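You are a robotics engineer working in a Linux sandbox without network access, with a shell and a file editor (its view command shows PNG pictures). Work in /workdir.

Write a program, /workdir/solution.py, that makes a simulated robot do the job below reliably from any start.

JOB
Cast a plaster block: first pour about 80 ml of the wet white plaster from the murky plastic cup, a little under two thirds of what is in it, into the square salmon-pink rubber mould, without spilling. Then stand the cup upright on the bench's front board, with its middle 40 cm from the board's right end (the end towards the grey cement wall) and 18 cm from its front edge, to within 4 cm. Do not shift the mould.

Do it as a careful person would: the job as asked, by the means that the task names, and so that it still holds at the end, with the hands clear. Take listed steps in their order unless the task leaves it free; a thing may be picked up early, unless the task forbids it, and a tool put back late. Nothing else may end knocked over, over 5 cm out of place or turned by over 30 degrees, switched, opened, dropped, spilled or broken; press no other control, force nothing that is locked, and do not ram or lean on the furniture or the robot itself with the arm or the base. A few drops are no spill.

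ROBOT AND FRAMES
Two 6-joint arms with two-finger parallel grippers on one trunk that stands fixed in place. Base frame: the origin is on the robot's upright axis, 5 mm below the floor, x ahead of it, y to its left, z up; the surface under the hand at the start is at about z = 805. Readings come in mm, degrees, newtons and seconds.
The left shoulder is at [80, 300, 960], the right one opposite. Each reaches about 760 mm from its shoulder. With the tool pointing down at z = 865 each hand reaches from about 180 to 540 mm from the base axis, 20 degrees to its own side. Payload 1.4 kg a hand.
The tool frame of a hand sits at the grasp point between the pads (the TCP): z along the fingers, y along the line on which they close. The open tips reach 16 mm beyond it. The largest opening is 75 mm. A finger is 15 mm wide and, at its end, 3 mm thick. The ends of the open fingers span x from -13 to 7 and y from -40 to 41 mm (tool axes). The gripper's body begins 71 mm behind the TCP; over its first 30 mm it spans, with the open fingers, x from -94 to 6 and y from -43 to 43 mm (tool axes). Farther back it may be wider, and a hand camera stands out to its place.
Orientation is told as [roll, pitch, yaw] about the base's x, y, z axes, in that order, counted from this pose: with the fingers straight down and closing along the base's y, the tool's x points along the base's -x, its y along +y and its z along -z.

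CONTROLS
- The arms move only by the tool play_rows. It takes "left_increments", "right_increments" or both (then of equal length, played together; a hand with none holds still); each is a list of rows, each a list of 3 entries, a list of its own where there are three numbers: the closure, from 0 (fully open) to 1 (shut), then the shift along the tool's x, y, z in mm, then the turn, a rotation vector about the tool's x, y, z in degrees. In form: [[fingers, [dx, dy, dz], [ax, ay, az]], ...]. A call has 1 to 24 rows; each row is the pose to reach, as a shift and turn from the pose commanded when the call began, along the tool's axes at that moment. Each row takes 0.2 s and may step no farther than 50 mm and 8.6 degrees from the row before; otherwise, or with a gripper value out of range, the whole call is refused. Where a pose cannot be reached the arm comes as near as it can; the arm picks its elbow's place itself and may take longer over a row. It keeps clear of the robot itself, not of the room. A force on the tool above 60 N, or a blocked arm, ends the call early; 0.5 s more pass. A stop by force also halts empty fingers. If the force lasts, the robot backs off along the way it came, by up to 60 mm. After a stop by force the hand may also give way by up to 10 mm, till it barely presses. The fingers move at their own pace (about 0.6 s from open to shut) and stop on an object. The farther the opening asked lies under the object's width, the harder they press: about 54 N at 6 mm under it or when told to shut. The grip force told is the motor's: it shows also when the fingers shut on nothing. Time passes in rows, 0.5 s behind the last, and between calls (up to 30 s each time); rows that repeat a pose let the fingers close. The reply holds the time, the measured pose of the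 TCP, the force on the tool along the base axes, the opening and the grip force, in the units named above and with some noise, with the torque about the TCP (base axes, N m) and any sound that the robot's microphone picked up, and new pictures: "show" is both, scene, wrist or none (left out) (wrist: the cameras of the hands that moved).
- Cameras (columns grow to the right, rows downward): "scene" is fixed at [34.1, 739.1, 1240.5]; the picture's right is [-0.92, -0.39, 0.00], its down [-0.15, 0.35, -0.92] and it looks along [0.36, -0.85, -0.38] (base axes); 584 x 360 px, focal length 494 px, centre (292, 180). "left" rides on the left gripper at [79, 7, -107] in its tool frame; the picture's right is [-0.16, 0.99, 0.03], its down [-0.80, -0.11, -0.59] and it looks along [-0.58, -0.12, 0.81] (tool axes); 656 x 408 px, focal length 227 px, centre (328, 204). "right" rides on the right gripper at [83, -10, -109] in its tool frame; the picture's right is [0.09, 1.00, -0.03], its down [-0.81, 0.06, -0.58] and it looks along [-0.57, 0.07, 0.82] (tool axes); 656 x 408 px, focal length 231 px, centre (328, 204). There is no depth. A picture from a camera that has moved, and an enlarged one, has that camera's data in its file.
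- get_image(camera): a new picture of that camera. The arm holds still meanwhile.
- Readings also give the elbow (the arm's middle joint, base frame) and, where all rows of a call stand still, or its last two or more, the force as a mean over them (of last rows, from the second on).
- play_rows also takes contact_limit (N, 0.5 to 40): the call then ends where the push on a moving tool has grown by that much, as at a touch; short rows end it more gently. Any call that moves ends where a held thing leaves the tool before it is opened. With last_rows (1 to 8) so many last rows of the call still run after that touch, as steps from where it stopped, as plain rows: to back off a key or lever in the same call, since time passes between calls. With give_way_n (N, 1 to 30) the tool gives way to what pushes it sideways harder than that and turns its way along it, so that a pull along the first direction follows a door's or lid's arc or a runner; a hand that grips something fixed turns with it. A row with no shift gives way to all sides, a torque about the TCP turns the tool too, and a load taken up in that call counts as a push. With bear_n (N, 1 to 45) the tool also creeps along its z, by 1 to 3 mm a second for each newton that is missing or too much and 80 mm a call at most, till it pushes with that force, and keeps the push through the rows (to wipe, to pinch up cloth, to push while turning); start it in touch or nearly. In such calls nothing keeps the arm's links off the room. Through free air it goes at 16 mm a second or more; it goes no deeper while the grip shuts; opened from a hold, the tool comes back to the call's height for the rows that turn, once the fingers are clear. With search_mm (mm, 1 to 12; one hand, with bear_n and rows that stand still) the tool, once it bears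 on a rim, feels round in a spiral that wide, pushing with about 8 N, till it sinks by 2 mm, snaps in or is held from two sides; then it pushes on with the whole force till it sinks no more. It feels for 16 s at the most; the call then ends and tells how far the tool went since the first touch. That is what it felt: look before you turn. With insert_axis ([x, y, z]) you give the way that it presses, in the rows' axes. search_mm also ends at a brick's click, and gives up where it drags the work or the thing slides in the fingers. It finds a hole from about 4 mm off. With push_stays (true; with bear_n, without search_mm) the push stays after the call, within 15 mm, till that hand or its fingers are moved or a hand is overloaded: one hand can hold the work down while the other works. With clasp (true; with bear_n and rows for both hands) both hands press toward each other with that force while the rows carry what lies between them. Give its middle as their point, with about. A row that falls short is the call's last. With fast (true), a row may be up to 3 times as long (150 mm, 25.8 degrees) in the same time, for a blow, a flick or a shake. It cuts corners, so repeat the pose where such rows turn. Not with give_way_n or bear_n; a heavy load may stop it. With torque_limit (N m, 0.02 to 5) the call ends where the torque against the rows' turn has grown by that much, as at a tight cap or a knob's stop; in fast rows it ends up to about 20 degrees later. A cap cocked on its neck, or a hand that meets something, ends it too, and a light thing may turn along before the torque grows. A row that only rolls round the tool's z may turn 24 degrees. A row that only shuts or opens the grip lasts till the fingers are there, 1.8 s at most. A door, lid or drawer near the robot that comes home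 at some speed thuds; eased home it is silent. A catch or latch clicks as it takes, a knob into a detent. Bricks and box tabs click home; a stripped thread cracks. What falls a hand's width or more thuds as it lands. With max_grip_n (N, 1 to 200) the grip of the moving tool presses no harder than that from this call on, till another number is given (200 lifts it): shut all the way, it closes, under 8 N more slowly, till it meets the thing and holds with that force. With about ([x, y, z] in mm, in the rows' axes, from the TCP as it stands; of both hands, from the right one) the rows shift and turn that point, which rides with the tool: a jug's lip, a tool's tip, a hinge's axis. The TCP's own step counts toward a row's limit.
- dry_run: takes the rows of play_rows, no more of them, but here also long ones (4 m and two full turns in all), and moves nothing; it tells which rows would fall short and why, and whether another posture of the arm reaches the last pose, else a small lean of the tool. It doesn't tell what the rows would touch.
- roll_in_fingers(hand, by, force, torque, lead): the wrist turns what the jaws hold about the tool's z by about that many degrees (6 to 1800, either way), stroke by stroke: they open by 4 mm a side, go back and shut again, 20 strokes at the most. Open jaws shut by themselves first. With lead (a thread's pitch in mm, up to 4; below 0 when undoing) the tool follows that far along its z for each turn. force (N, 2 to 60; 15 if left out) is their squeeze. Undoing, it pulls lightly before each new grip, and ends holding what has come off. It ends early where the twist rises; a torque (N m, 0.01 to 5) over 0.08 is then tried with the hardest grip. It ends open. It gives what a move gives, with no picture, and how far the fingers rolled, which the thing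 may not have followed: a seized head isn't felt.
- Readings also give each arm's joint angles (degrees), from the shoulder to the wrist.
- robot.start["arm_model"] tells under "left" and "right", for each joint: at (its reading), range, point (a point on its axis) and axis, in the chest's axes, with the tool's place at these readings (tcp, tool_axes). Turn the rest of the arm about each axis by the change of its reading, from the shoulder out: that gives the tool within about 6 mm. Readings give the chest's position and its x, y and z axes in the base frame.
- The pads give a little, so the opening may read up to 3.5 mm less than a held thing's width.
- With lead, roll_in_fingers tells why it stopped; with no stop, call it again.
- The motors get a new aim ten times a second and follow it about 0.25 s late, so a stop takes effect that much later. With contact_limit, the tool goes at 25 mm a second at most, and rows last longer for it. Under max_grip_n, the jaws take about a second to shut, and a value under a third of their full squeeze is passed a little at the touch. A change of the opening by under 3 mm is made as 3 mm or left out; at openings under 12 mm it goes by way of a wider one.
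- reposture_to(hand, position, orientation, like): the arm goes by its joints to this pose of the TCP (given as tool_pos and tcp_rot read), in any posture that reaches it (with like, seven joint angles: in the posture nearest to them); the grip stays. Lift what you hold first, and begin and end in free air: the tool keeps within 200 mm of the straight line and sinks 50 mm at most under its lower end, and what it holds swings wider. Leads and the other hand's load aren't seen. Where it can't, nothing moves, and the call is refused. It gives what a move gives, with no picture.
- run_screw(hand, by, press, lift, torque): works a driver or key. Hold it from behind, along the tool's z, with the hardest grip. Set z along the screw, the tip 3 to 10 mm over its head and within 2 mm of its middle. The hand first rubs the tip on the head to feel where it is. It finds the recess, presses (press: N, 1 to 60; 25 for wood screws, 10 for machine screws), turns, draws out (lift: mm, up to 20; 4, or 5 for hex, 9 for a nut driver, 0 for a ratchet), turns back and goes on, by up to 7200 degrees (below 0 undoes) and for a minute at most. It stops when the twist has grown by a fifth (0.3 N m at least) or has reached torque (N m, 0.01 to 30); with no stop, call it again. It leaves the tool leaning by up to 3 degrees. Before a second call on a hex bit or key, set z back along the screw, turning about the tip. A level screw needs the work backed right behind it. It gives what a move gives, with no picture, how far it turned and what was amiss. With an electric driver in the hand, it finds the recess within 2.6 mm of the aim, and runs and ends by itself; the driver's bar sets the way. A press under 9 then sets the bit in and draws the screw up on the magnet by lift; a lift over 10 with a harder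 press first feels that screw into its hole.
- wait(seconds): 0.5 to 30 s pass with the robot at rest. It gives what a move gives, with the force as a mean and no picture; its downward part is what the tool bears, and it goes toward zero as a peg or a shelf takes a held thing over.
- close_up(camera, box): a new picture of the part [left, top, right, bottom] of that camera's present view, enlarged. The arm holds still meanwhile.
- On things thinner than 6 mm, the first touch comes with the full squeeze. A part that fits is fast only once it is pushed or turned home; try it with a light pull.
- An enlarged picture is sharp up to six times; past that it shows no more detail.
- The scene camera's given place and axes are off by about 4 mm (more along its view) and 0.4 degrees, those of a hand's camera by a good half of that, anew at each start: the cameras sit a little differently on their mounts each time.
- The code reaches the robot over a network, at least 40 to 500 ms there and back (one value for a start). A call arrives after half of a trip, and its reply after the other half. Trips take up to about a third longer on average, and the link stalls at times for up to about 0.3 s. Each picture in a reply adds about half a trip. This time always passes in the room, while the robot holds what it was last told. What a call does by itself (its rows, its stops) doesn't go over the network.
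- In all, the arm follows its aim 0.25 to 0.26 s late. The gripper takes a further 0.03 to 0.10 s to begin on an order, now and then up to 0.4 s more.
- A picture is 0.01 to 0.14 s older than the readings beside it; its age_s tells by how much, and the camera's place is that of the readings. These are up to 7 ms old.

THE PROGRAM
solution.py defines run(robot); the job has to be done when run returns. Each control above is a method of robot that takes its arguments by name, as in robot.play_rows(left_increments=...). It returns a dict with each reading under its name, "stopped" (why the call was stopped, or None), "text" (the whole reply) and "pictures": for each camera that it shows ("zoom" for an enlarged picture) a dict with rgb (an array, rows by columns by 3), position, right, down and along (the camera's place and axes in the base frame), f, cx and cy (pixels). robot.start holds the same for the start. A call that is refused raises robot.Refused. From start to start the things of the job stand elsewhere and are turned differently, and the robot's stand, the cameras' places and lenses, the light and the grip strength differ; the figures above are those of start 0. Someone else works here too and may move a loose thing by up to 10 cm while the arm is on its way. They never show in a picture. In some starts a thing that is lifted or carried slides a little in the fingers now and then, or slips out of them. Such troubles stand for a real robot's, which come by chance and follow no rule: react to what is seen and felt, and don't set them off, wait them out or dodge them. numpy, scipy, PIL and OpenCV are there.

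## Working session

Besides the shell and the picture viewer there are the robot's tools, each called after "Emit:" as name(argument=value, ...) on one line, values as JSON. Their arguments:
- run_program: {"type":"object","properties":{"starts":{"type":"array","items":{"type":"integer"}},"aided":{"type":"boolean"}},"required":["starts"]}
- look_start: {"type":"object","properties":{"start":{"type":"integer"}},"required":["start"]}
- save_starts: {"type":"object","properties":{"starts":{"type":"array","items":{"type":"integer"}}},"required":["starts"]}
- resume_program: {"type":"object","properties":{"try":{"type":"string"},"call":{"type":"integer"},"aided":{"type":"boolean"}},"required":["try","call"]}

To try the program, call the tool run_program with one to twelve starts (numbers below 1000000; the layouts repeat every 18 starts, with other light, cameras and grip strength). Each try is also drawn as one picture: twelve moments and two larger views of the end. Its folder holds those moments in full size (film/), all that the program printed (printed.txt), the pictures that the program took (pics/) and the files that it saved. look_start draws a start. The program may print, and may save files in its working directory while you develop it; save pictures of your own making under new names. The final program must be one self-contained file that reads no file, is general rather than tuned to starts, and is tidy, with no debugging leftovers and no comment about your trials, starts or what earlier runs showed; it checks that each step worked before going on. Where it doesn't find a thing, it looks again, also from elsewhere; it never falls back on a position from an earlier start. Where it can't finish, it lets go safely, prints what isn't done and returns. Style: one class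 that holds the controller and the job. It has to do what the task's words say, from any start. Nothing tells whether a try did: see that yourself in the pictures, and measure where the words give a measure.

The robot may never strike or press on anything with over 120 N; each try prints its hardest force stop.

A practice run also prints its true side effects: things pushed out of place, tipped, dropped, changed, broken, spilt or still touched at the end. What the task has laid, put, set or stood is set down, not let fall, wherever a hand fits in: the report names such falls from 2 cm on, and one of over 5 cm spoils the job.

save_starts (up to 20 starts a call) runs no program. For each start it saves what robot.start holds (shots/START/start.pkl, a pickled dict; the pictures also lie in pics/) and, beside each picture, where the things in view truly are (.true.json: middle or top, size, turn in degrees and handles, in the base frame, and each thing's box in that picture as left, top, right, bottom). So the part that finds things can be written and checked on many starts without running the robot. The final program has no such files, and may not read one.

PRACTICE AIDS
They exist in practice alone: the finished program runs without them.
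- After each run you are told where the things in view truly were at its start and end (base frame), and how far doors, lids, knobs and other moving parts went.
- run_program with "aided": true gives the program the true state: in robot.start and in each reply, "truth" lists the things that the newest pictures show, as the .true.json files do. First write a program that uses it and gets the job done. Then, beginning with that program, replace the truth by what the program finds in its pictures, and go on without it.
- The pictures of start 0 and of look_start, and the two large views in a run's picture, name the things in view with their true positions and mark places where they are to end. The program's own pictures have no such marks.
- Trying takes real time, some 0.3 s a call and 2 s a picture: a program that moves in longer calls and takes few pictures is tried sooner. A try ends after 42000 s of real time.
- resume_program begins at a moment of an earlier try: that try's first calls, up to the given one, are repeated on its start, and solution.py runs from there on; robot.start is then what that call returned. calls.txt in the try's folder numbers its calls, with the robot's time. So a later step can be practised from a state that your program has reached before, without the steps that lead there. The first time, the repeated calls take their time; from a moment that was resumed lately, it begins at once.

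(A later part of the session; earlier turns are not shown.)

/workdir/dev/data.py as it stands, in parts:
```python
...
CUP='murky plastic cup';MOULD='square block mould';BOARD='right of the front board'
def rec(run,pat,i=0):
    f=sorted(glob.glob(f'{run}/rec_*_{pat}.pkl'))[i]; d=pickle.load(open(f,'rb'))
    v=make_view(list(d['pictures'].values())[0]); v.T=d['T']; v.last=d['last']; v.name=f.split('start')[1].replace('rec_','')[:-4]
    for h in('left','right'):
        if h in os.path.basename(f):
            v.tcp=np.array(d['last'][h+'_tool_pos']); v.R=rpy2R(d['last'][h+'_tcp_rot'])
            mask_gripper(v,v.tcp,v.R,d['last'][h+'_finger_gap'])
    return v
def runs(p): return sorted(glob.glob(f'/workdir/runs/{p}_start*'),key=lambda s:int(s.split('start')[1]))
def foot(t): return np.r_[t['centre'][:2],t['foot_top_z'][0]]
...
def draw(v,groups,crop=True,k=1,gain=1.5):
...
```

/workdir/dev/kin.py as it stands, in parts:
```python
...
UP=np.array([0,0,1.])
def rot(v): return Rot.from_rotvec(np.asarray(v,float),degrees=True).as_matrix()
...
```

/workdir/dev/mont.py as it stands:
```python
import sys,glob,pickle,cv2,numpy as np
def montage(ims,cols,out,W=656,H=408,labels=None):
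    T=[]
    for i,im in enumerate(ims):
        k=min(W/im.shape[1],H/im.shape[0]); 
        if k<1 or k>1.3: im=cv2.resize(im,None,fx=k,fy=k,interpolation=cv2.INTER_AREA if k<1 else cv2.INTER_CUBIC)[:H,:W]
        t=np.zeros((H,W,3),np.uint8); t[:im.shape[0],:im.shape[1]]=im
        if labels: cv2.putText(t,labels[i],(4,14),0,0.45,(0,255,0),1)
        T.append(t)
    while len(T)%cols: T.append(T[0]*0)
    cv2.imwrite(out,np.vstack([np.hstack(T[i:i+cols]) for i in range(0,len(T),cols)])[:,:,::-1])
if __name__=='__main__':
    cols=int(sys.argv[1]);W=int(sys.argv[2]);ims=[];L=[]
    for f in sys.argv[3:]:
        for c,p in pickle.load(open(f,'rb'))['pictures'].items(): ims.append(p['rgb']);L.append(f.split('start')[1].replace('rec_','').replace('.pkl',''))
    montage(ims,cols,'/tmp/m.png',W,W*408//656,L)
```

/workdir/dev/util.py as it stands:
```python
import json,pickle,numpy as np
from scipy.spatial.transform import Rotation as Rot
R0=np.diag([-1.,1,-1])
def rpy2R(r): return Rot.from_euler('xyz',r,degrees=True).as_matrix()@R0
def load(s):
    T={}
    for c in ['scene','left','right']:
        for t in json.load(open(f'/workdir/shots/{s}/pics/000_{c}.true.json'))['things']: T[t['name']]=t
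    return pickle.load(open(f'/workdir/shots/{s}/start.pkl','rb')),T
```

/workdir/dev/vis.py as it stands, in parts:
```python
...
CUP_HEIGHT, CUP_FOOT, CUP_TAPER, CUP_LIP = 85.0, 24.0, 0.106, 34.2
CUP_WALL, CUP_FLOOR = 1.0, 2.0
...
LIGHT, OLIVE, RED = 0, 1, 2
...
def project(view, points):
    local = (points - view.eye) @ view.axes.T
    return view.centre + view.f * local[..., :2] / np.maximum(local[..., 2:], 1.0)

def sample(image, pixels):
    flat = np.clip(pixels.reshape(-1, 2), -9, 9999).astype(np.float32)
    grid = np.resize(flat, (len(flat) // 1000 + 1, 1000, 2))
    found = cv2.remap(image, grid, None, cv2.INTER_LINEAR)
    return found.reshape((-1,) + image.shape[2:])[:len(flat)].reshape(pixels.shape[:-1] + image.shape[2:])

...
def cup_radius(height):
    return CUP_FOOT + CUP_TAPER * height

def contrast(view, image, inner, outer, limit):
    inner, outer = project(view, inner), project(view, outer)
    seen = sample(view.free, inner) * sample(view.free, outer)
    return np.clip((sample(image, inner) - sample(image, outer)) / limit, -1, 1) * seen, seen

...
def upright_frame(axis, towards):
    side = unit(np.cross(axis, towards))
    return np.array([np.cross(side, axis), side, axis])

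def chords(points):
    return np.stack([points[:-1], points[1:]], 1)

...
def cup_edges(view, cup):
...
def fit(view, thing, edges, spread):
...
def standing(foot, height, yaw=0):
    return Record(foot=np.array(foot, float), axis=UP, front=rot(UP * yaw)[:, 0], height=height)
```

View /tmp/m.png

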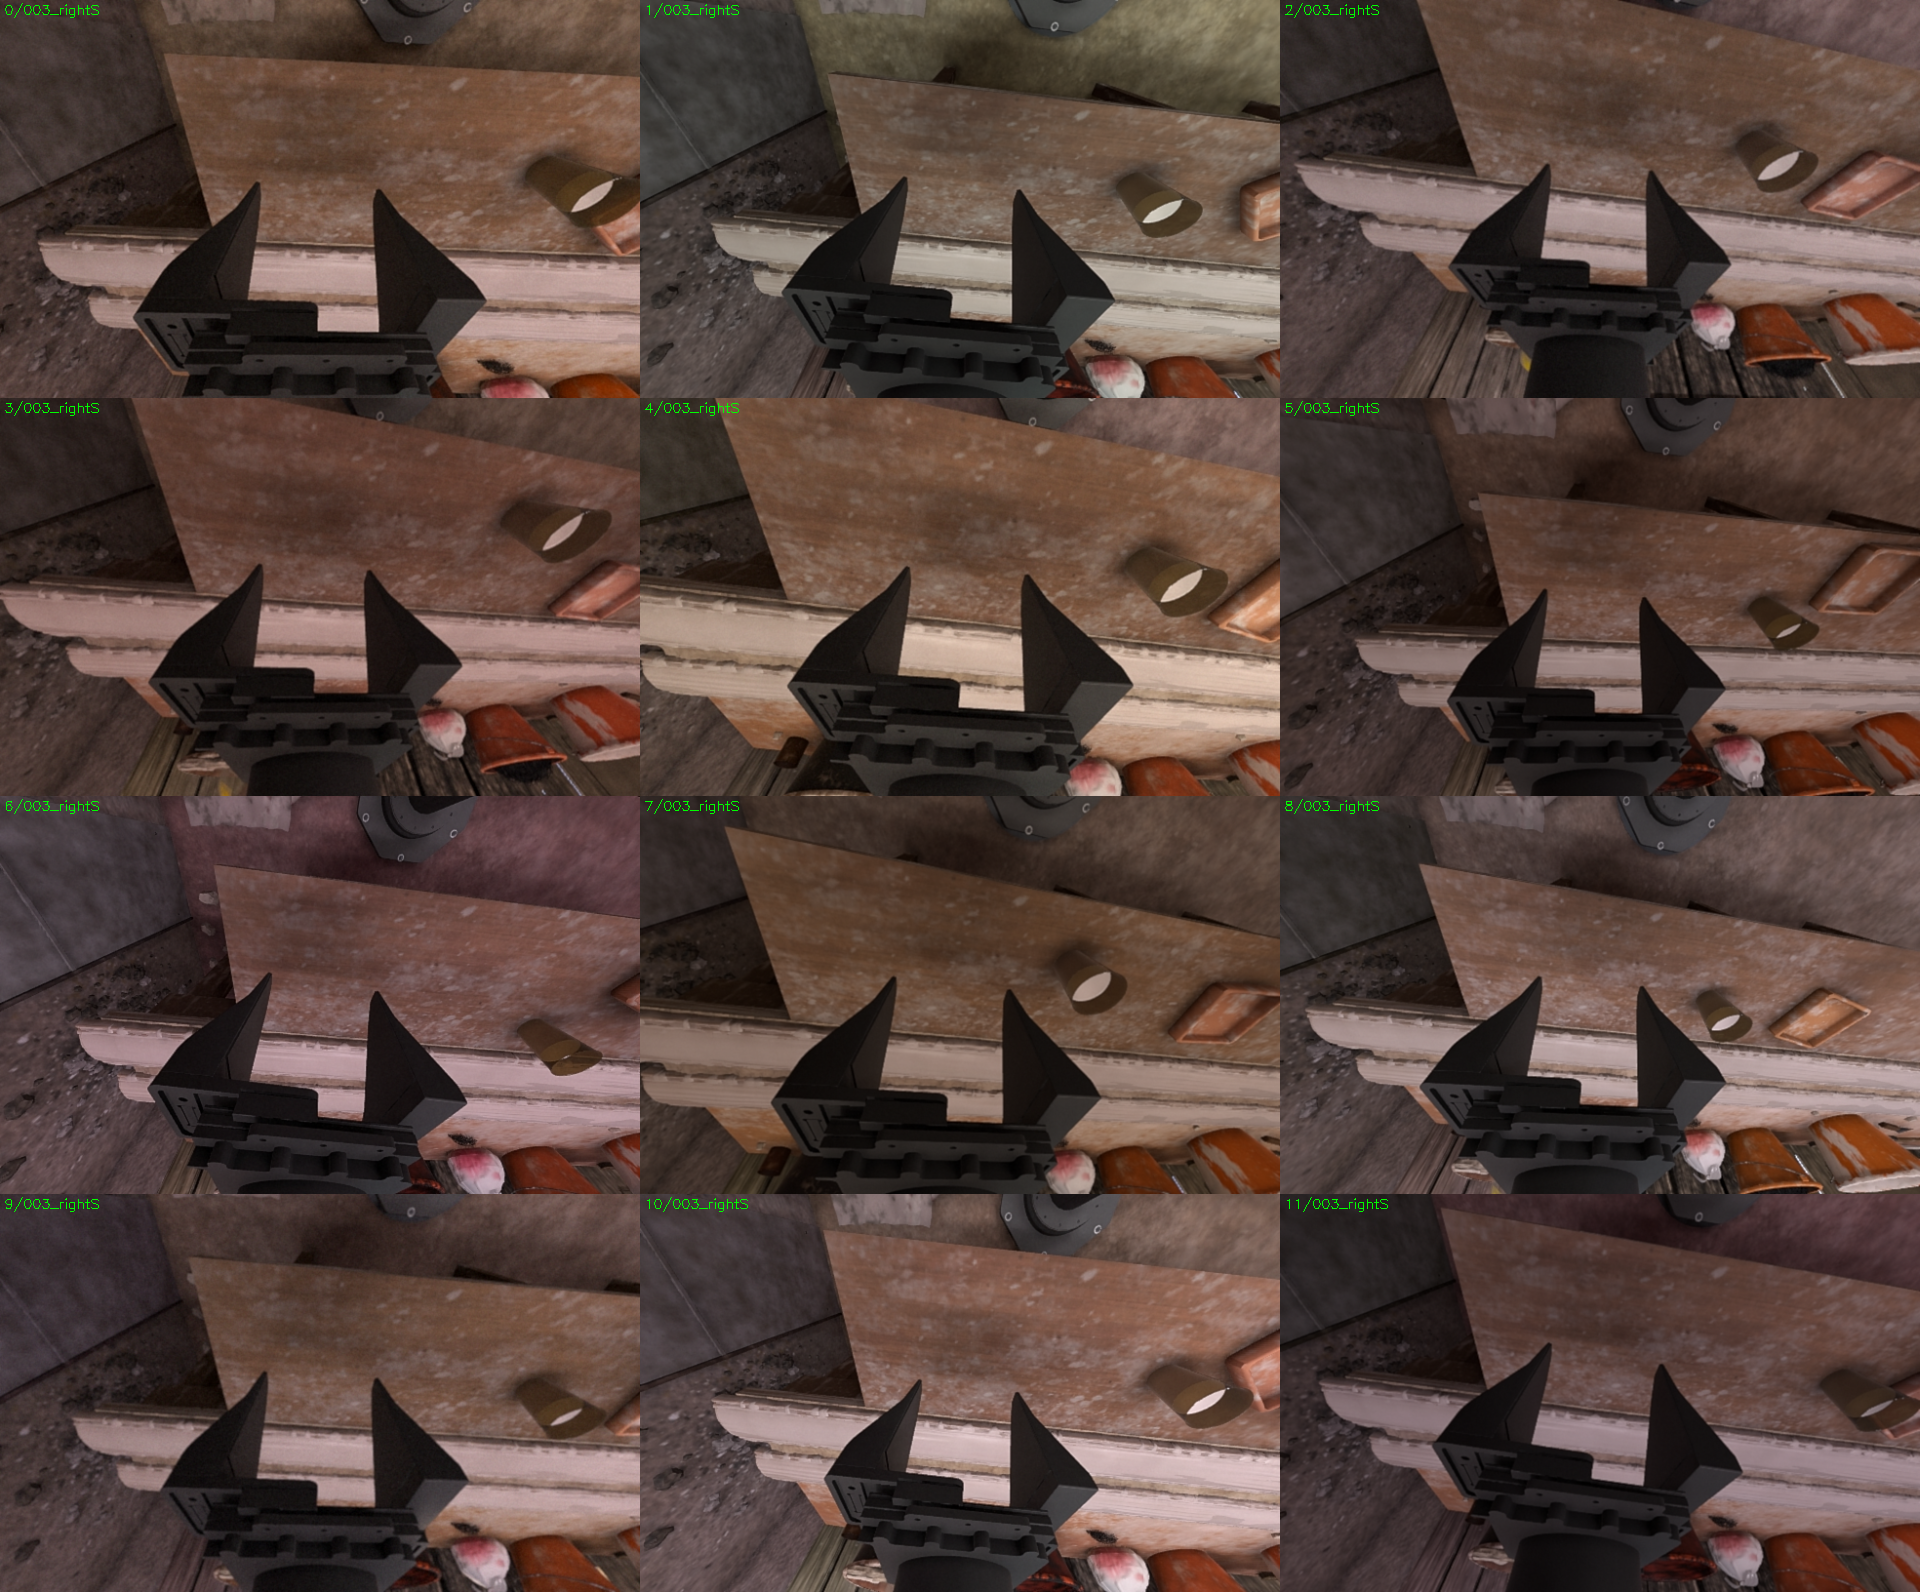

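```bash
cd /workdir && R=runs/005_start36; python3 dev/mont.py 3 640 $R/rec_003_left.pkl $R/rec_004_left.pkl $R/rec_007* $R/rec_008* $R/rec_010* $R/rec_020* $R/rec_032* $R/rec_040* $R/rec_041* $R/rec_029* $R/rec_039* $R/rec_042*; cd dev; python3 -c "
from data import *
import util
for r in runs('007'):
    a=rec(r,'sceneS').T;b=rec(r,'leftP').T
    print(r[-2:],foot(b[CUP])-foot(a[CUP]),foot(b[MOULD])-foot(a[MOULD]))
o=[]
for s in list(range(36))+[1000,5003,54321,200001,777777,999999]:
    d,T=util.load(s)
    if BOARD in T and 'front cornice mould' in T:
        b=T[BOARD];c=T['front cornice mould']
        o.append(np.r_[rot([0,0,b['yaw']+90]).T@(np.array(c['centre'])-b['top']),c['yaw']-b['yaw'],np.linalg.norm(np.array(c['centre'])-b['top'])])
o=np.array(o);print(o.mean(0),o.std(0),o.min(0),o.max(0))
"
```

```text
t0 [0. 0. 0.] [0. 0. 0.]
t1 [0. 0. 0.] [0. 0. 0.]
t2 [0. 0. 0.] [0. 0. 0.]
t3 [0. 0. 0.] [0. 0. 0.]
t4 [0. 0. 0.] [0. 0. 0.]
t5 [0. 0. 0.] [0. 0. 0.]
t6 [0. 0. 0.] [0. 0. 0.]
t7 [0. 0. 0.] [0. 0. 0.]
t8 [0. 0. 0.] [0. 0. 0.]
t9 [0. 0. 0.] [0. 0. 0.]
10 [0. 0. 0.] [0. 0. 0.]
11 [0. 0. 0.] [0. 0. 0.]
[200.7 654.1  16.    0.  684.4] [2.5 0.9 0.  0.  0.4] [196.9 652.   16.    0.  683.4] [206.7 655.3  16.    0.  685. ]
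```

View /tmp/m.png

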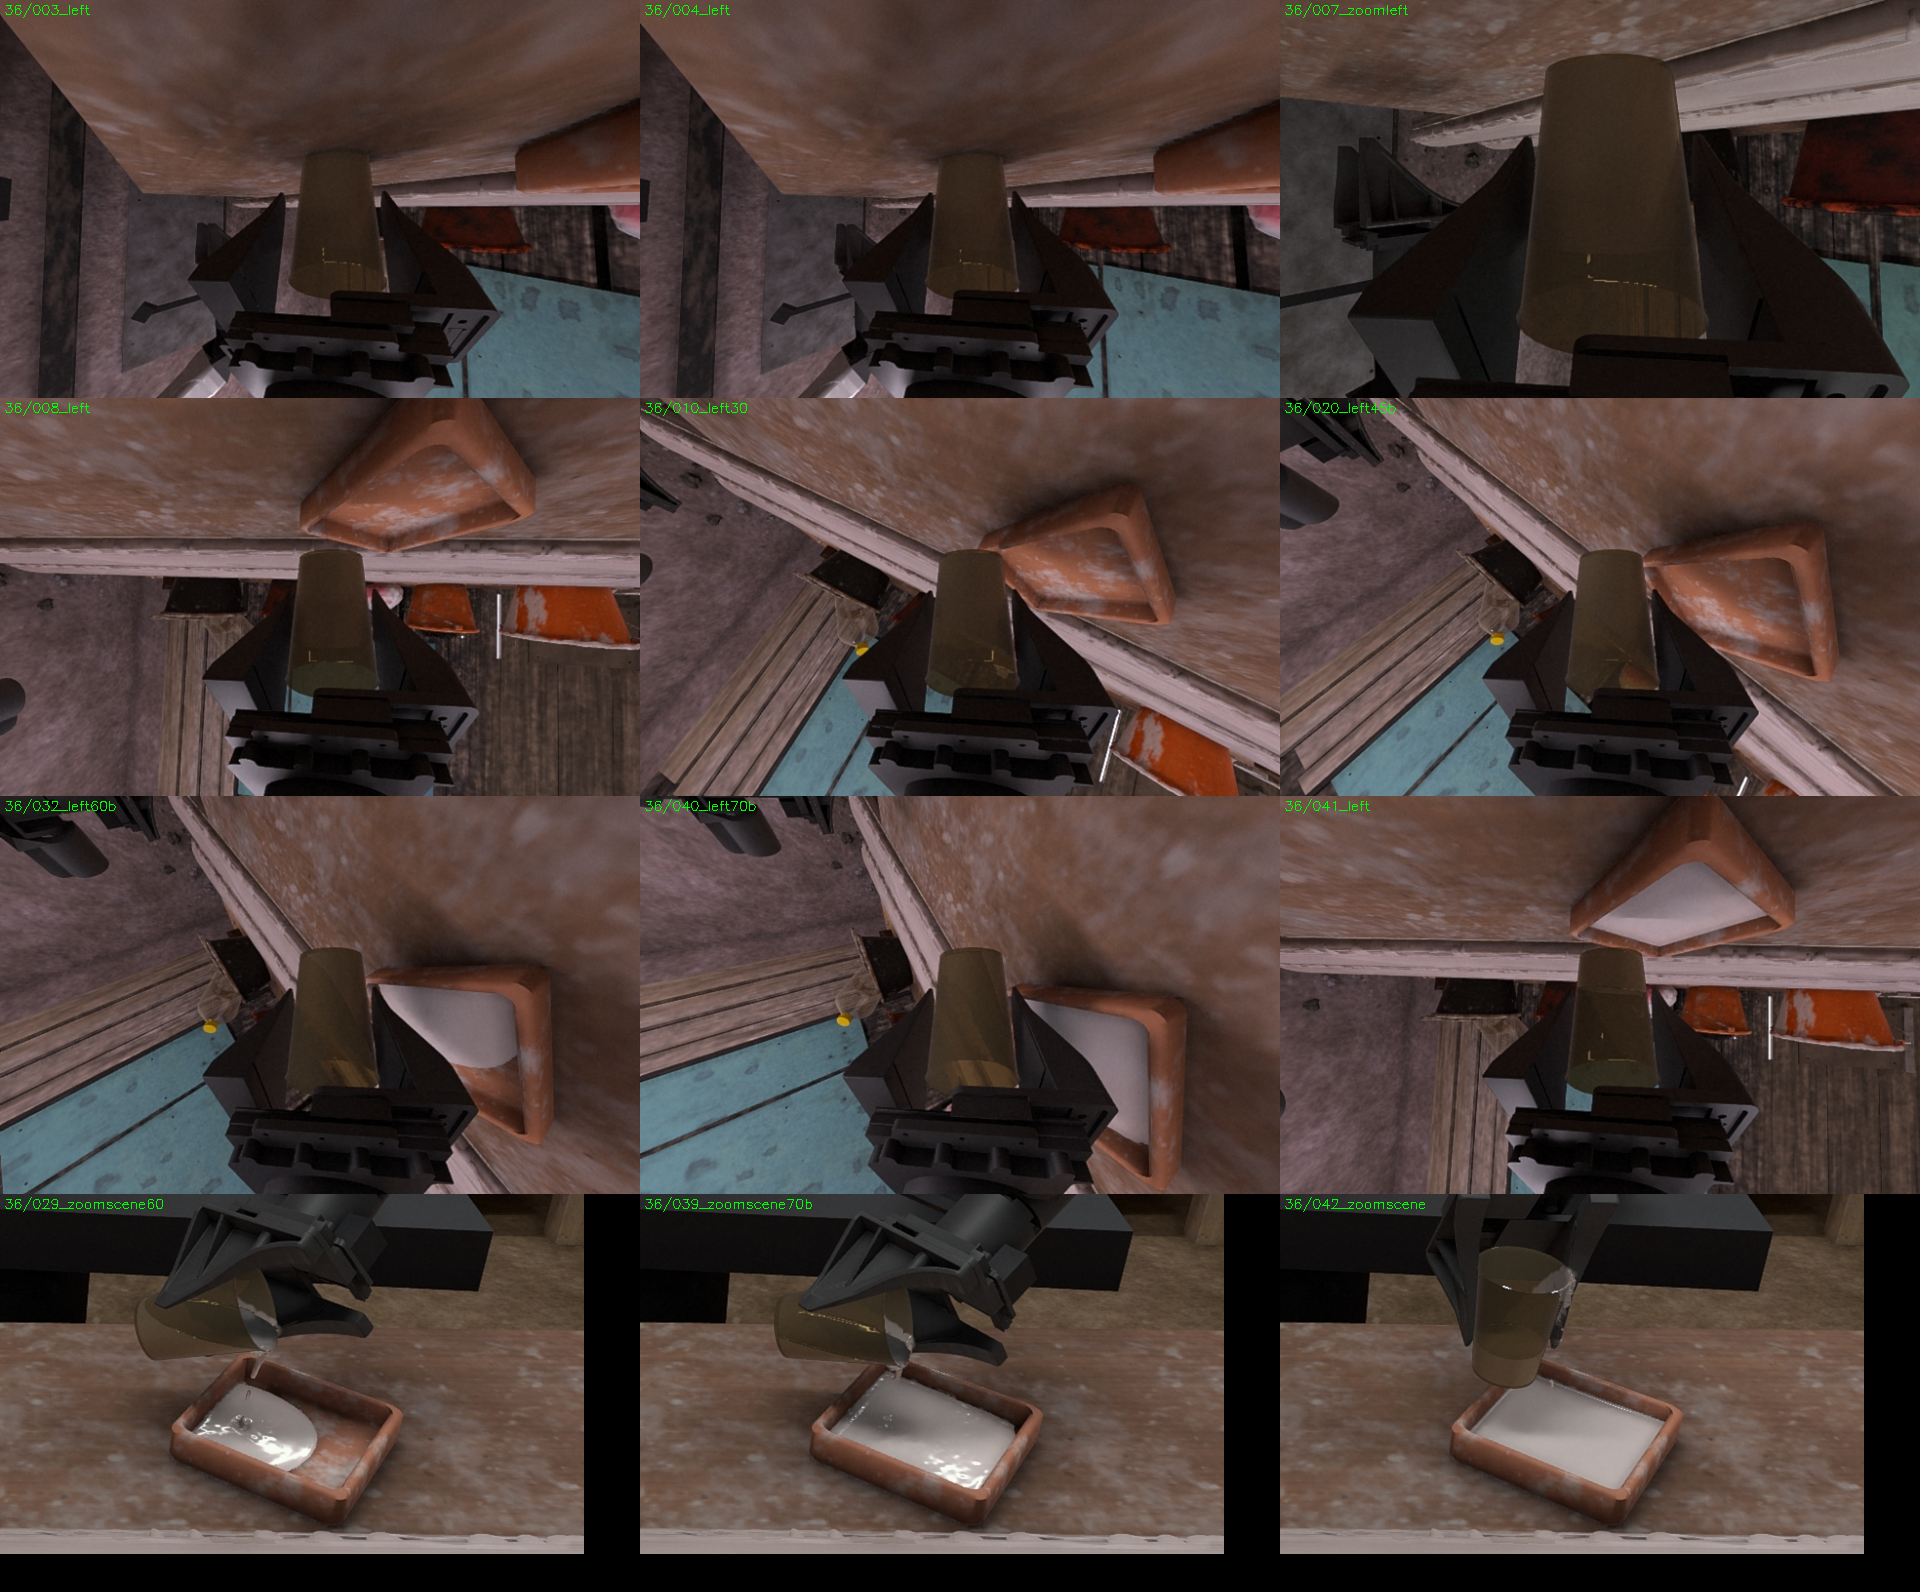

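```bash
cd /workdir/dev; cat > t4.py <<'E'
from data import *
ims=[];L=[]
for r in runs('007'):
    v=rec(r,'rightS'); b=v.T[BOARD]; B=rot([0,0,b['yaw']+90]); c=np.array(b['top'])+B@[-140,-269.5,0]
    X,Y=np.meshgrid(np.arange(420,-80,-1.5),np.arange(800,-120,-1.5),indexing='ij')
    P=c+np.dstack([X,Y,0*X])@B.T
    im=np.clip(sample(v.rgb,project(v,P))*1.3,0,255).astype(np.uint8)
    for x in (0,281): im[int((420-x)/1.5),::6]=(0,255,0)
    im[::6,int(800/1.5)]=(0,255,0)
    ims.append(im);L.append(v.name)
montage(ims,3,'/tmp/m.png',620,340,L)
E
python3 t4.py
```

```text
(no output)
```

View /tmp/m.png

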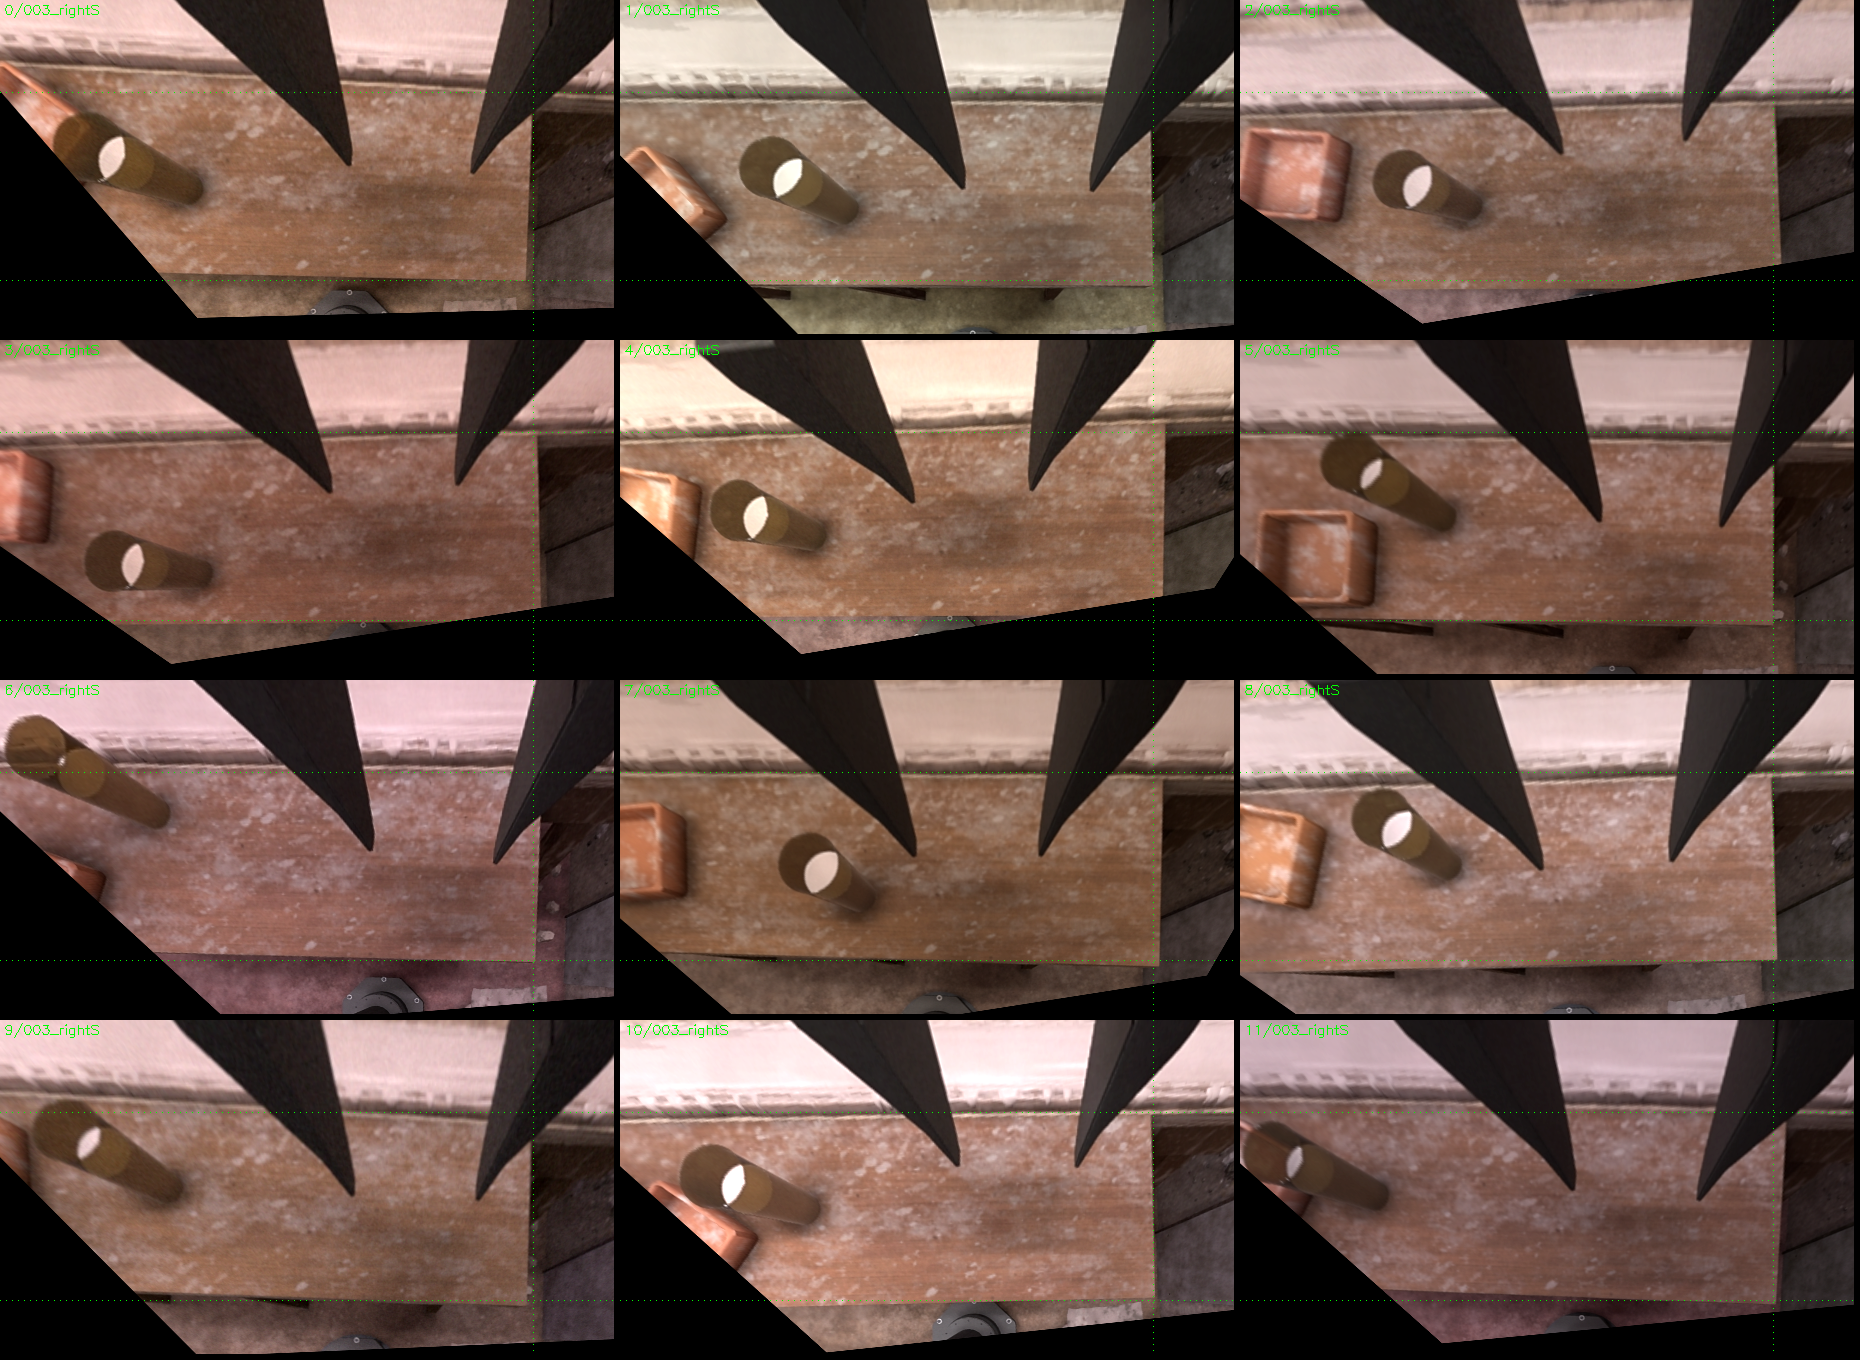

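```bash
cd /workdir/dev; cat >> vis.py <<'E'

BOARD_DEPTH=279.0
def board_edges(view, board):
    frame = upright_frame(board.axis, board.front)
    lines = [((0, 10, 0), (0, 650, 0), 14, (0.5, 0, 1)),
             ((10, 0, 0), (BOARD_DEPTH - 15, 0, 0), 10, (1, 0, 0.5)),
             ((BOARD_DEPTH, 10, 0), (BOARD_DEPTH, 750, 0), 12, (0, -0.5, 1))]
    middle = board.foot + np.array([BOARD_DEPTH / 2, 200, 0]) @ frame
    return [(board.foot + chords(np.linspace(a, b, count + 1)) @ frame, middle, sign) for a, b, count, sign in lines]
E
cat > t5.py <<'E'
from data import *
import time
ims=[];L=[]
for r in runs('007'):
    v=rec(r,'rightS'); b=v.T[BOARD]; B=rot([0,0,b['yaw']+90]); c=np.array(b['top'])+B@[-140,-269.5,0]
    t=time.time()
    F=[fit(v,standing([x,y,800],0),board_edges,[25,25,9,2,2,5]) for x in(260,320) for y in(-430,-500,-570)]
    F.sort(key=lambda f:-(f.quality-.3)*f.seen); f=F[0]
    fr=upright_frame(f.axis,f.front)
    rel=B.T@(foot(v.T[CUP])-c)
    g=standing(f.foot+rel@fr,85); g.axis=f.axis
    cup=fit(v,g,cup_edges,[15,15,1,.5,.5,0])
    print(r[-2:],f.foot-c,np.degrees(np.cross(UP,f.axis))[:2],'%.2f'%f.seen,' '.join('%.2f/%.0f'%(g.quality,np.linalg.norm(g.foot-f.foot)) for g in F),'cup',fr@(cup.foot-f.foot)-rel,'%.2f'%cup.quality,rel[1].round(),'%.1f'%(time.time()-t))
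    ims.append(draw(v,board_edges(v,f),crop=False));L.append(v.name)
montage(ims,3,'/tmp/m.png',620,340,L)
E
python3 t5.py
```

```text
t0 [-2.4 18.1  9.9] [ 2.3 -2.5] 0.67 2.13/0 2.11/1 2.09/2 2.08/0 1.31/124 1.31/124 cup [  1.9 -11.9   0.7] 0.63 500.0 0.6
t1 [-12.6  11.   15.1] [ 0.4 -0.5] 0.69 1.95/0 1.95/3 1.92/9 1.92/0 1.91/3 1.88/10 cup [ -3.  -24.4  -0.7] 0.81 464.0 0.5
t2 [-8.   1.9 16.3] [-0.5  1.4] 0.61 2.08/0 2.06/3 2.05/0 2.04/7 2.03/3 2.01/6 cup [13.6 25.9  0.8] 0.40 471.0 0.5
t3 [ 0.5 -2.3 11.9] [-0.2  0.1] 0.69 2.08/0 2.07/2 2.06/3 2.05/1 2.04/0 2.04/3 cup [ -6.1 -21.2  -0.6] 0.66 516.0 0.6
t4 [  7.5 -13.7   0. ] [-2.2 -1.6] 0.64 2.12/0 2.05/18 2.03/11 1.96/18 1.29/127 1.28/127 cup [1.4 4.7 0.3] 1.59 534.0 0.5
t5 [-8.9  6.8  9.8] [ 0.1 -1.1] 0.81 1.81/0 1.81/2 1.78/1 1.77/3 1.46/39 1.46/39 cup [ -5.3 -20.7  -0.4] 0.91 505.0 0.5
t6 [-2.  -5.2 -5.8] [ 2.7 -0.6] 0.69 1.94/0 1.93/1 1.70/40 1.64/48 1.64/46 1.60/48 cup [0.6 5.1 0.1] 0.91 578.0 0.6
t7 [-9.9  8.  19.2] [-0.5 -0.1] 0.81 2.22/0 2.18/11 2.18/1 2.15/11 1.58/115 1.58/114 cup [15.4 14.5  0.4] 0.52 448.0 0.5
t8 [-0.8  8.1 16.2] [-0.1 -0.3] 0.81 2.14/0 2.13/4 2.12/3 2.11/2 2.10/1 2.09/4 cup [ -0.6 -17.7  -0. ] 0.76 496.0 0.5
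t9 [-9.4 15.2  8.6] [ 1.6 -1.1] 0.72 1.84/0 1.84/3 1.81/0 1.80/2 1.16/139 1.14/139 cup [ 4.7 -6.8 -0.1] 0.62 537.0 0.6
10 [ 4.2 -6.6 -7.6] [ 0.6 -0.5] 0.81 2.07/0 2.05/0 2.09/23 2.07/15 2.06/13 2.06/14 cup [ 1.4  7.2 -0.1] 1.43 522.0 0.5
11 [-6.4  1.1  7.3] [ 0.3 -2.6] 0.75 2.07/0 2.10/10 2.10/0 2.09/6 2.07/6 2.06/9 cup [ -5.9 -11.4   0.3] 0.54 612.0 0.5
```

```bash
cd /workdir/dev; cat > t6.py <<'E'
from data import *
ims=[]
for i in (1,3,7,10):
    r=runs('007')[i]
    v=rec(r,'rightG'); b=v.T[BOARD]; B=rot([0,0,b['yaw']+90]); c=np.array(b['top'])+B@[-140,-269.5,0]
    X,Y=np.meshgrid(np.arange(360,220,-.4),np.arange(420,260,-.4),indexing='ij')
    P=c+np.dstack([X,Y,0*X])@B.T
    im=np.clip(sample(v.rgb,project(v,P))*1.3,0,255).astype(np.uint8)
    im[::25,:10]=255; im[200,:20]=(0,255,0)
    ims.append(im)
    col=sample(v.colour,project(v,P))
    for k in range(3):
        a=col[...,k];lo,hi=np.percentile(a[:,150:250],[1,99]);ims.append(np.dstack([np.clip((a-lo)/(hi-lo),0,1)*255]*3).astype(np.uint8))
montage(ims,4,'/tmp/m.png',400,350)
E
python3 t6.py
```

```text
(no output)
```

View /tmp/m.png

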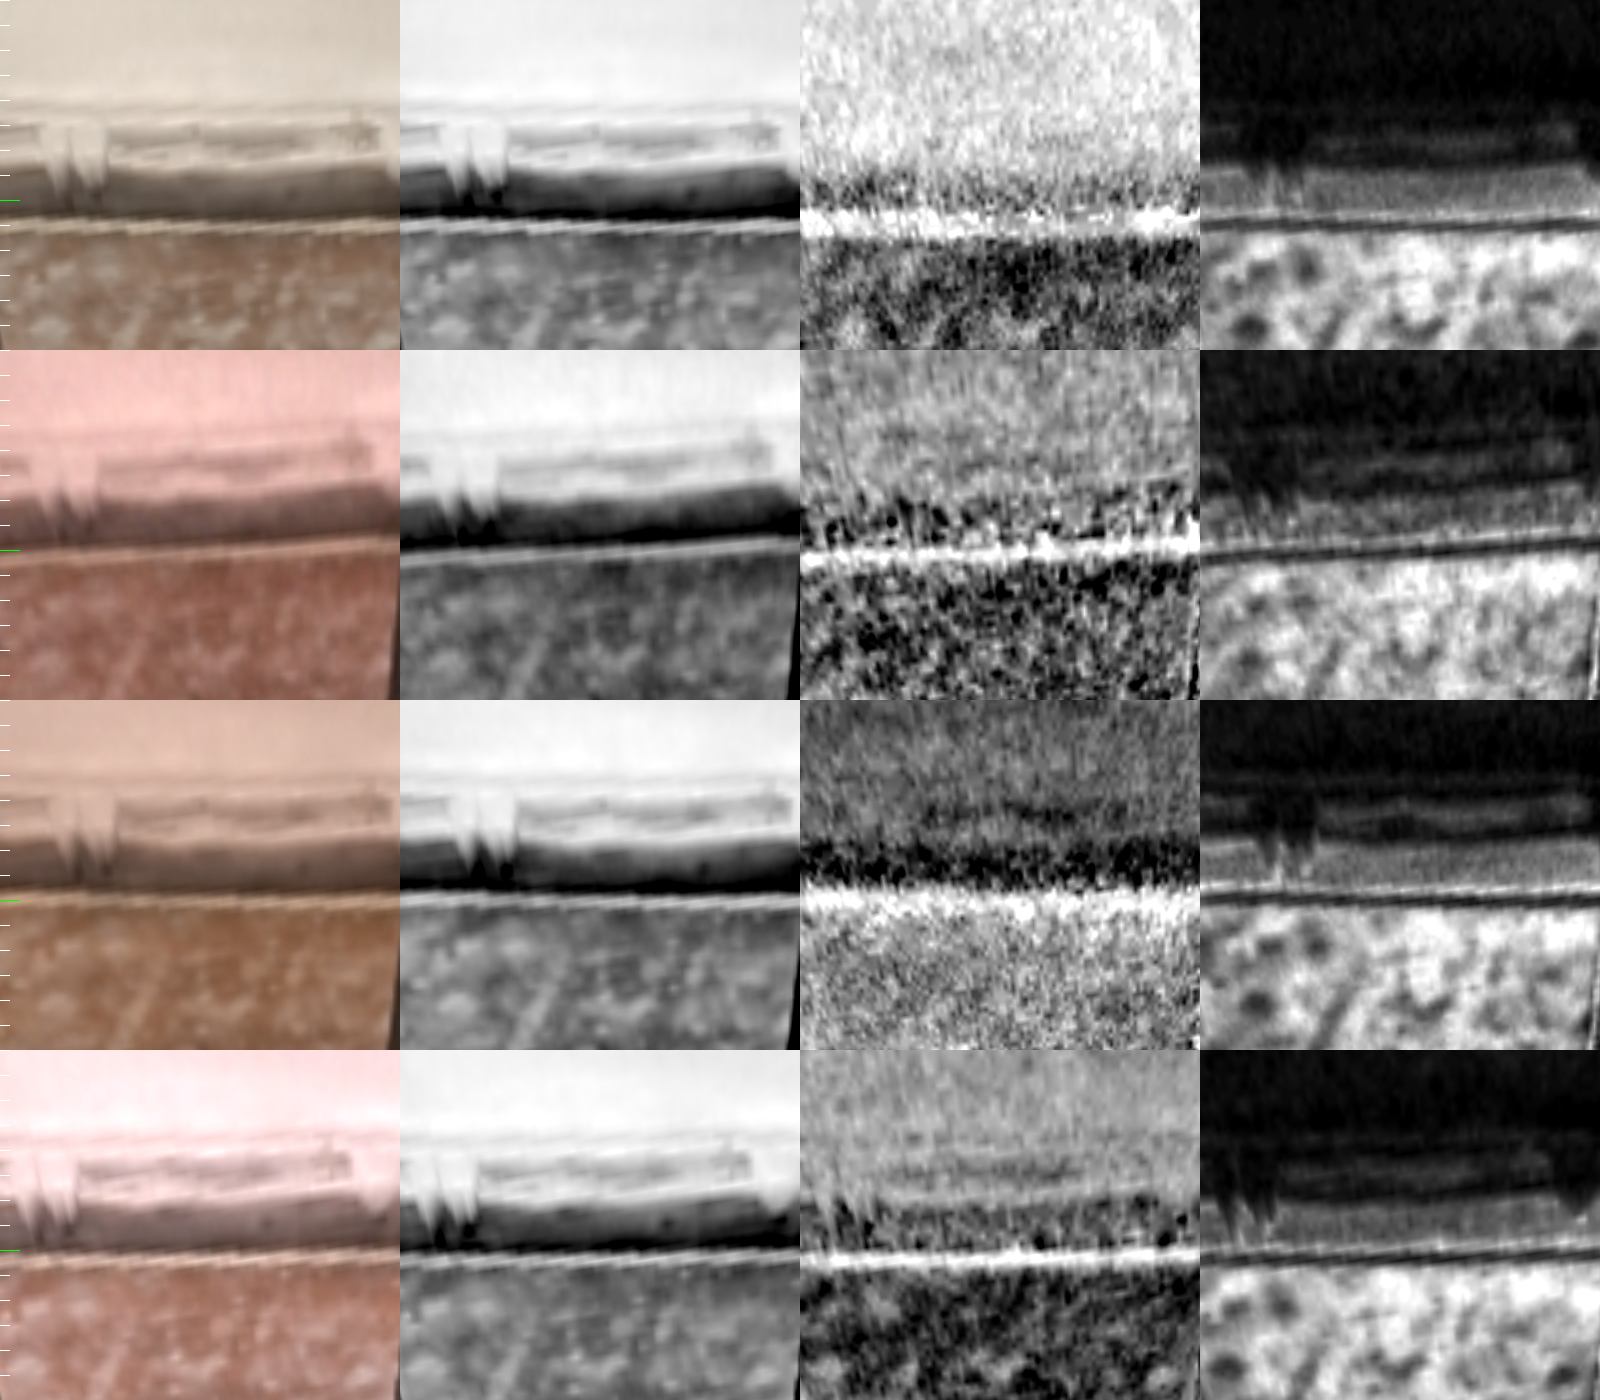

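```bash
cd /workdir/dev; python3 - <<'E'
s=open('vis.py').read()
s=s.replace("((BOARD_DEPTH, 10, 0), (BOARD_DEPTH, 750, 0), 12, (0, -0.5, 1))]","((BOARD_DEPTH, 10, 0), (BOARD_DEPTH, 750, 0), 12, (1, 0, 0)),\n             ((BOARD_DEPTH + 2, 10, 23), (BOARD_DEPTH + 2, 750, 23), 10, (-1, 0, 0))]")
s+='''
def cup_volume(level):
    wide, narrow = cup_radius(level) - CUP_WALL, cup_radius(CUP_FLOOR) - CUP_WALL
    return np.pi / 3000 * (level - CUP_FLOOR) * (wide ** 2 + wide * narrow + narrow ** 2)

def plaster_level(view, cup, up, low, high):
    frame = upright_frame(cup.axis, view.eye - cup.foot)
    slope = -(frame @ up)[:2] / (frame @ up)[2]
    leans = np.radians(np.arange(-4, 4.1, 1.0))
    level, ahead, aside = (a.reshape(-1, 1, 1) for a in np.meshgrid(np.arange(low, high, 0.3), leans, leans))
    angle = np.radians(np.linspace(-58, 58, 24) + [[0], [180]])
    rise = (slope[0] + ahead) * np.cos(angle) + (slope[1] + aside) * np.sin(angle)
    radius = (cup_radius(level) - CUP_WALL) / (1 - CUP_TAPER * rise)
    shore = cup.foot + np.stack([radius * np.cos(angle), radius * np.sin(angle), level + radius * rise], -1) @ frame
    light = cv2.GaussianBlur(view.colour[..., LIGHT], (0, 0), 0.5 * view.f / np.linalg.norm(cup.foot - view.eye))
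    step, _ = contrast(view, light, shore + 0.8 * cup.axis, shore - 0.8 * cup.axis, 1)
    arcs = np.arcsinh(step / 0.03).mean(-1)
    score = np.sqrt(np.abs(arcs)).sum(-1) - 15 * (ahead ** 2 + aside ** 2).ravel()
    best = score.argmax()
    far=np.abs(level.ravel()-level.ravel()[best])>3.5
    return level.ravel()[best], score[best], score[far].max(), arcs[best], np.degrees([ahead.ravel()[best],aside.ravel()[best]]), shore[best]
'''
open('vis.py','w').write(s)
E
python3 t5.py
cat > t7.py <<'E'
from data import *
import time
ims=[];L=[];t=time.time()
for r in runs('007'):
    o=r[-2:]
    for p in('zoomscenecup','zoomleftH'):
        v=rec(r,p); f=foot(v.T[CUP]); c=fit(v,standing(f,85),cup_edges,[12,12,14,3,3,0] if 'left' in p else [6,6,6,.5,.5,0])
        l,s,s2,a,tl,sh=plaster_level(v,c,c.axis,10,76)
        o+=f' | q{c.quality:.2f} l{l:.1f} V{cup_volume(l):.0f} s{s:.1f}/{s2:.1f} {a} {tl}'
        ims.append(draw(v,cup_edges(v,c)+[(chords(x[::3]),) for x in sh]));L.append(v.name)
    print(o)
print((time.time()-t)/24)
montage(ims,8,'/tmp/m.png',230,280,L)
E
python3 t7.py
```

```text
t0 [ -0.7   6.3 -12.2] [ 2.2 -2.9] 0.67 1.91/0 1.90/1 1.88/0 1.87/1 1.25/131 1.24/132 cup [ 2.4  4.6 -0.5] 1.53 500.0 0.7
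t1 [-10.1  -0.6  -5.1] [ 0.2 -0.3] 0.65 1.87/0 1.85/1 1.79/2 1.78/1 1.83/1 1.82/0 cup [ 6.6  7.4 -0.1] 1.78 464.0 0.6
t2 [-10.7  -7.5   2.5] [-1.2  1.1] 0.63 1.94/0 1.94/0 1.93/2 1.91/0 1.89/0 1.37/109 cup [ 2.4  4.8 -0.1] 1.23 471.0 0.7
t3 [-0.9 -8.6  1.4] [-1.2 -0.6] 0.70 1.97/0 1.97/1 1.97/2 1.94/1 1.94/1 1.91/2 cup [ 2.9  5.2 -0.3] 1.36 516.0 0.7
t4 [  6.4 -18.4  -5.6] [-1.4 -1.6] 0.61 1.88/0 1.88/2 1.86/2 1.86/1 1.24/133 1.23/133 cup [0.5 8.6 0.1] 1.57 534.0 0.7
t5 [ -5.9  -3.7 -10.9] [-0.1 -0.8] 0.76 1.62/0 1.59/1 1.58/0 1.35/32 1.32/33 1.31/33 cup [ 3.9 12.7 -0.1] 1.79 505.0 0.6
t6 [-1.9 -3.5 -4.8] [-0.7 -3. ] 0.67 1.82/0 1.79/0 1.66/46 1.63/47 1.64/46 1.51/50 cup [ 3.1  6.2 -0.5] 1.70 578.0 0.7
t7 [-9.1 -3.1  5.4] [-1.4 -0. ] 0.70 2.12/0 2.12/0 2.10/0 2.08/1 1.55/117 1.51/117 cup [ 2.1  2.6 -0.1] 1.24 448.0 0.7
t8 [ 0.7 -6.5 -1.9] [-0.4  0. ] 0.72 1.97/0 1.97/0 1.94/4 1.93/2 1.93/1 1.35/117 cup [ 1.   2.6 -0.6] 1.57 496.0 0.6
t9 [ -7.4   5.  -11.8] [ 1.4 -0.8] 0.74 1.58/0 1.57/1 1.55/0 1.57/1 1.52/2 1.04/140 cup [ 5.3 10.9 -0.9] 1.28 537.0 0.7
10 [ 4.2 -4.7 -6.7] [ 0.5 -1.6] 0.74 1.98/0 1.98/1 1.97/2 1.96/1 1.96/2 1.96/1 cup [ 0.9  2.  -0.5] 1.41 522.0 0.6
11 [-5.5 -3.2 -0.1] [-0.9 -2.5] 0.72 2.01/0 1.97/3 2.02/5 1.96/1 1.98/6 1.93/2 cup [-2.9  3.4 -0.1] 1.43 612.0 0.6
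t0 | q1.98 l58.9 V124 s3.2/1.5 [ 2.2 -3.1] [0. 0.] | q2.05 l58.9 V124 s3.3/2.4 [ 2.2 -3.3] [0. 0.]
t1 | q1.73 l58.9 V124 s3.2/1.8 [ 1.5 -3.8] [0. 0.] | q1.90 l58.9 V124 s3.3/2.5 [ 2.3 -3.3] [0. 0.]
t2 | q1.51 l58.9 V124 s3.2/1.6 [ 1.6 -3.8] [0. 0.] | q1.77 l58.0 V121 s3.4/2.1 [ 2.4 -3.4] [0. 0.]
t3 | q1.62 l58.9 V124 s3.2/1.7 [ 1.8 -3.6] [1. 0.] | q2.05 l58.6 V123 s3.4/2.5 [ 2.5 -3.3] [0. 0.]
t4 | q2.11 l58.9 V124 s3.3/1.8 [ 2.2 -3.2] [0. 0.] | q1.89 l58.9 V124 s3.3/2.5 [ 2.4 -3.2] [-1.  0.]
t5 | q2.03 l58.9 V124 s3.2/1.5 [ 1.7 -3.4] [0. 0.] | q2.05 l58.9 V124 s3.3/2.2 [ 2.3 -3.1] [0. 0.]
t6 | q1.95 l58.6 V123 s2.4/1.6 [ 0.2 -3.8] [-1.  0.] | q1.95 l58.6 V123 s3.3/2.5 [ 2.1 -3.2] [0. 0.]
t7 | q1.68 l58.9 V124 s3.2/1.6 [ 1.7 -3.8] [0. 0.] | q0.69 l14.2 V22 s2.0/1.9 [-0.5 -1.7] [2. 1.]
t8 | q1.97 l58.9 V124 s3.1/1.6 [ 1.6 -3.6] [0. 0.] | q2.10 l58.9 V124 s3.4/2.4 [ 2.5 -3.3] [0. 0.]
t9 | q2.02 l58.9 V124 s3.2/1.8 [ 1.6 -3.7] [0. 0.] | q1.69 l58.9 V124 s3.3/2.3 [ 2.2 -3.1] [1. 1.]
10 | q1.99 l58.9 V124 s2.9/1.7 [ 1.  -3.6] [0. 0.] | q1.93 l58.9 V124 s3.3/2.4 [ 2.2 -3.2] [0. 0.]
11 | q2.07 l58.6 V123 s2.6/1.7 [ 0.6 -3.6] [0. 0.] | q2.07 l58.9 V124 s3.3/2.4 [ 2.2 -3.2] [0. 0.]
0.16687657435735068
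```

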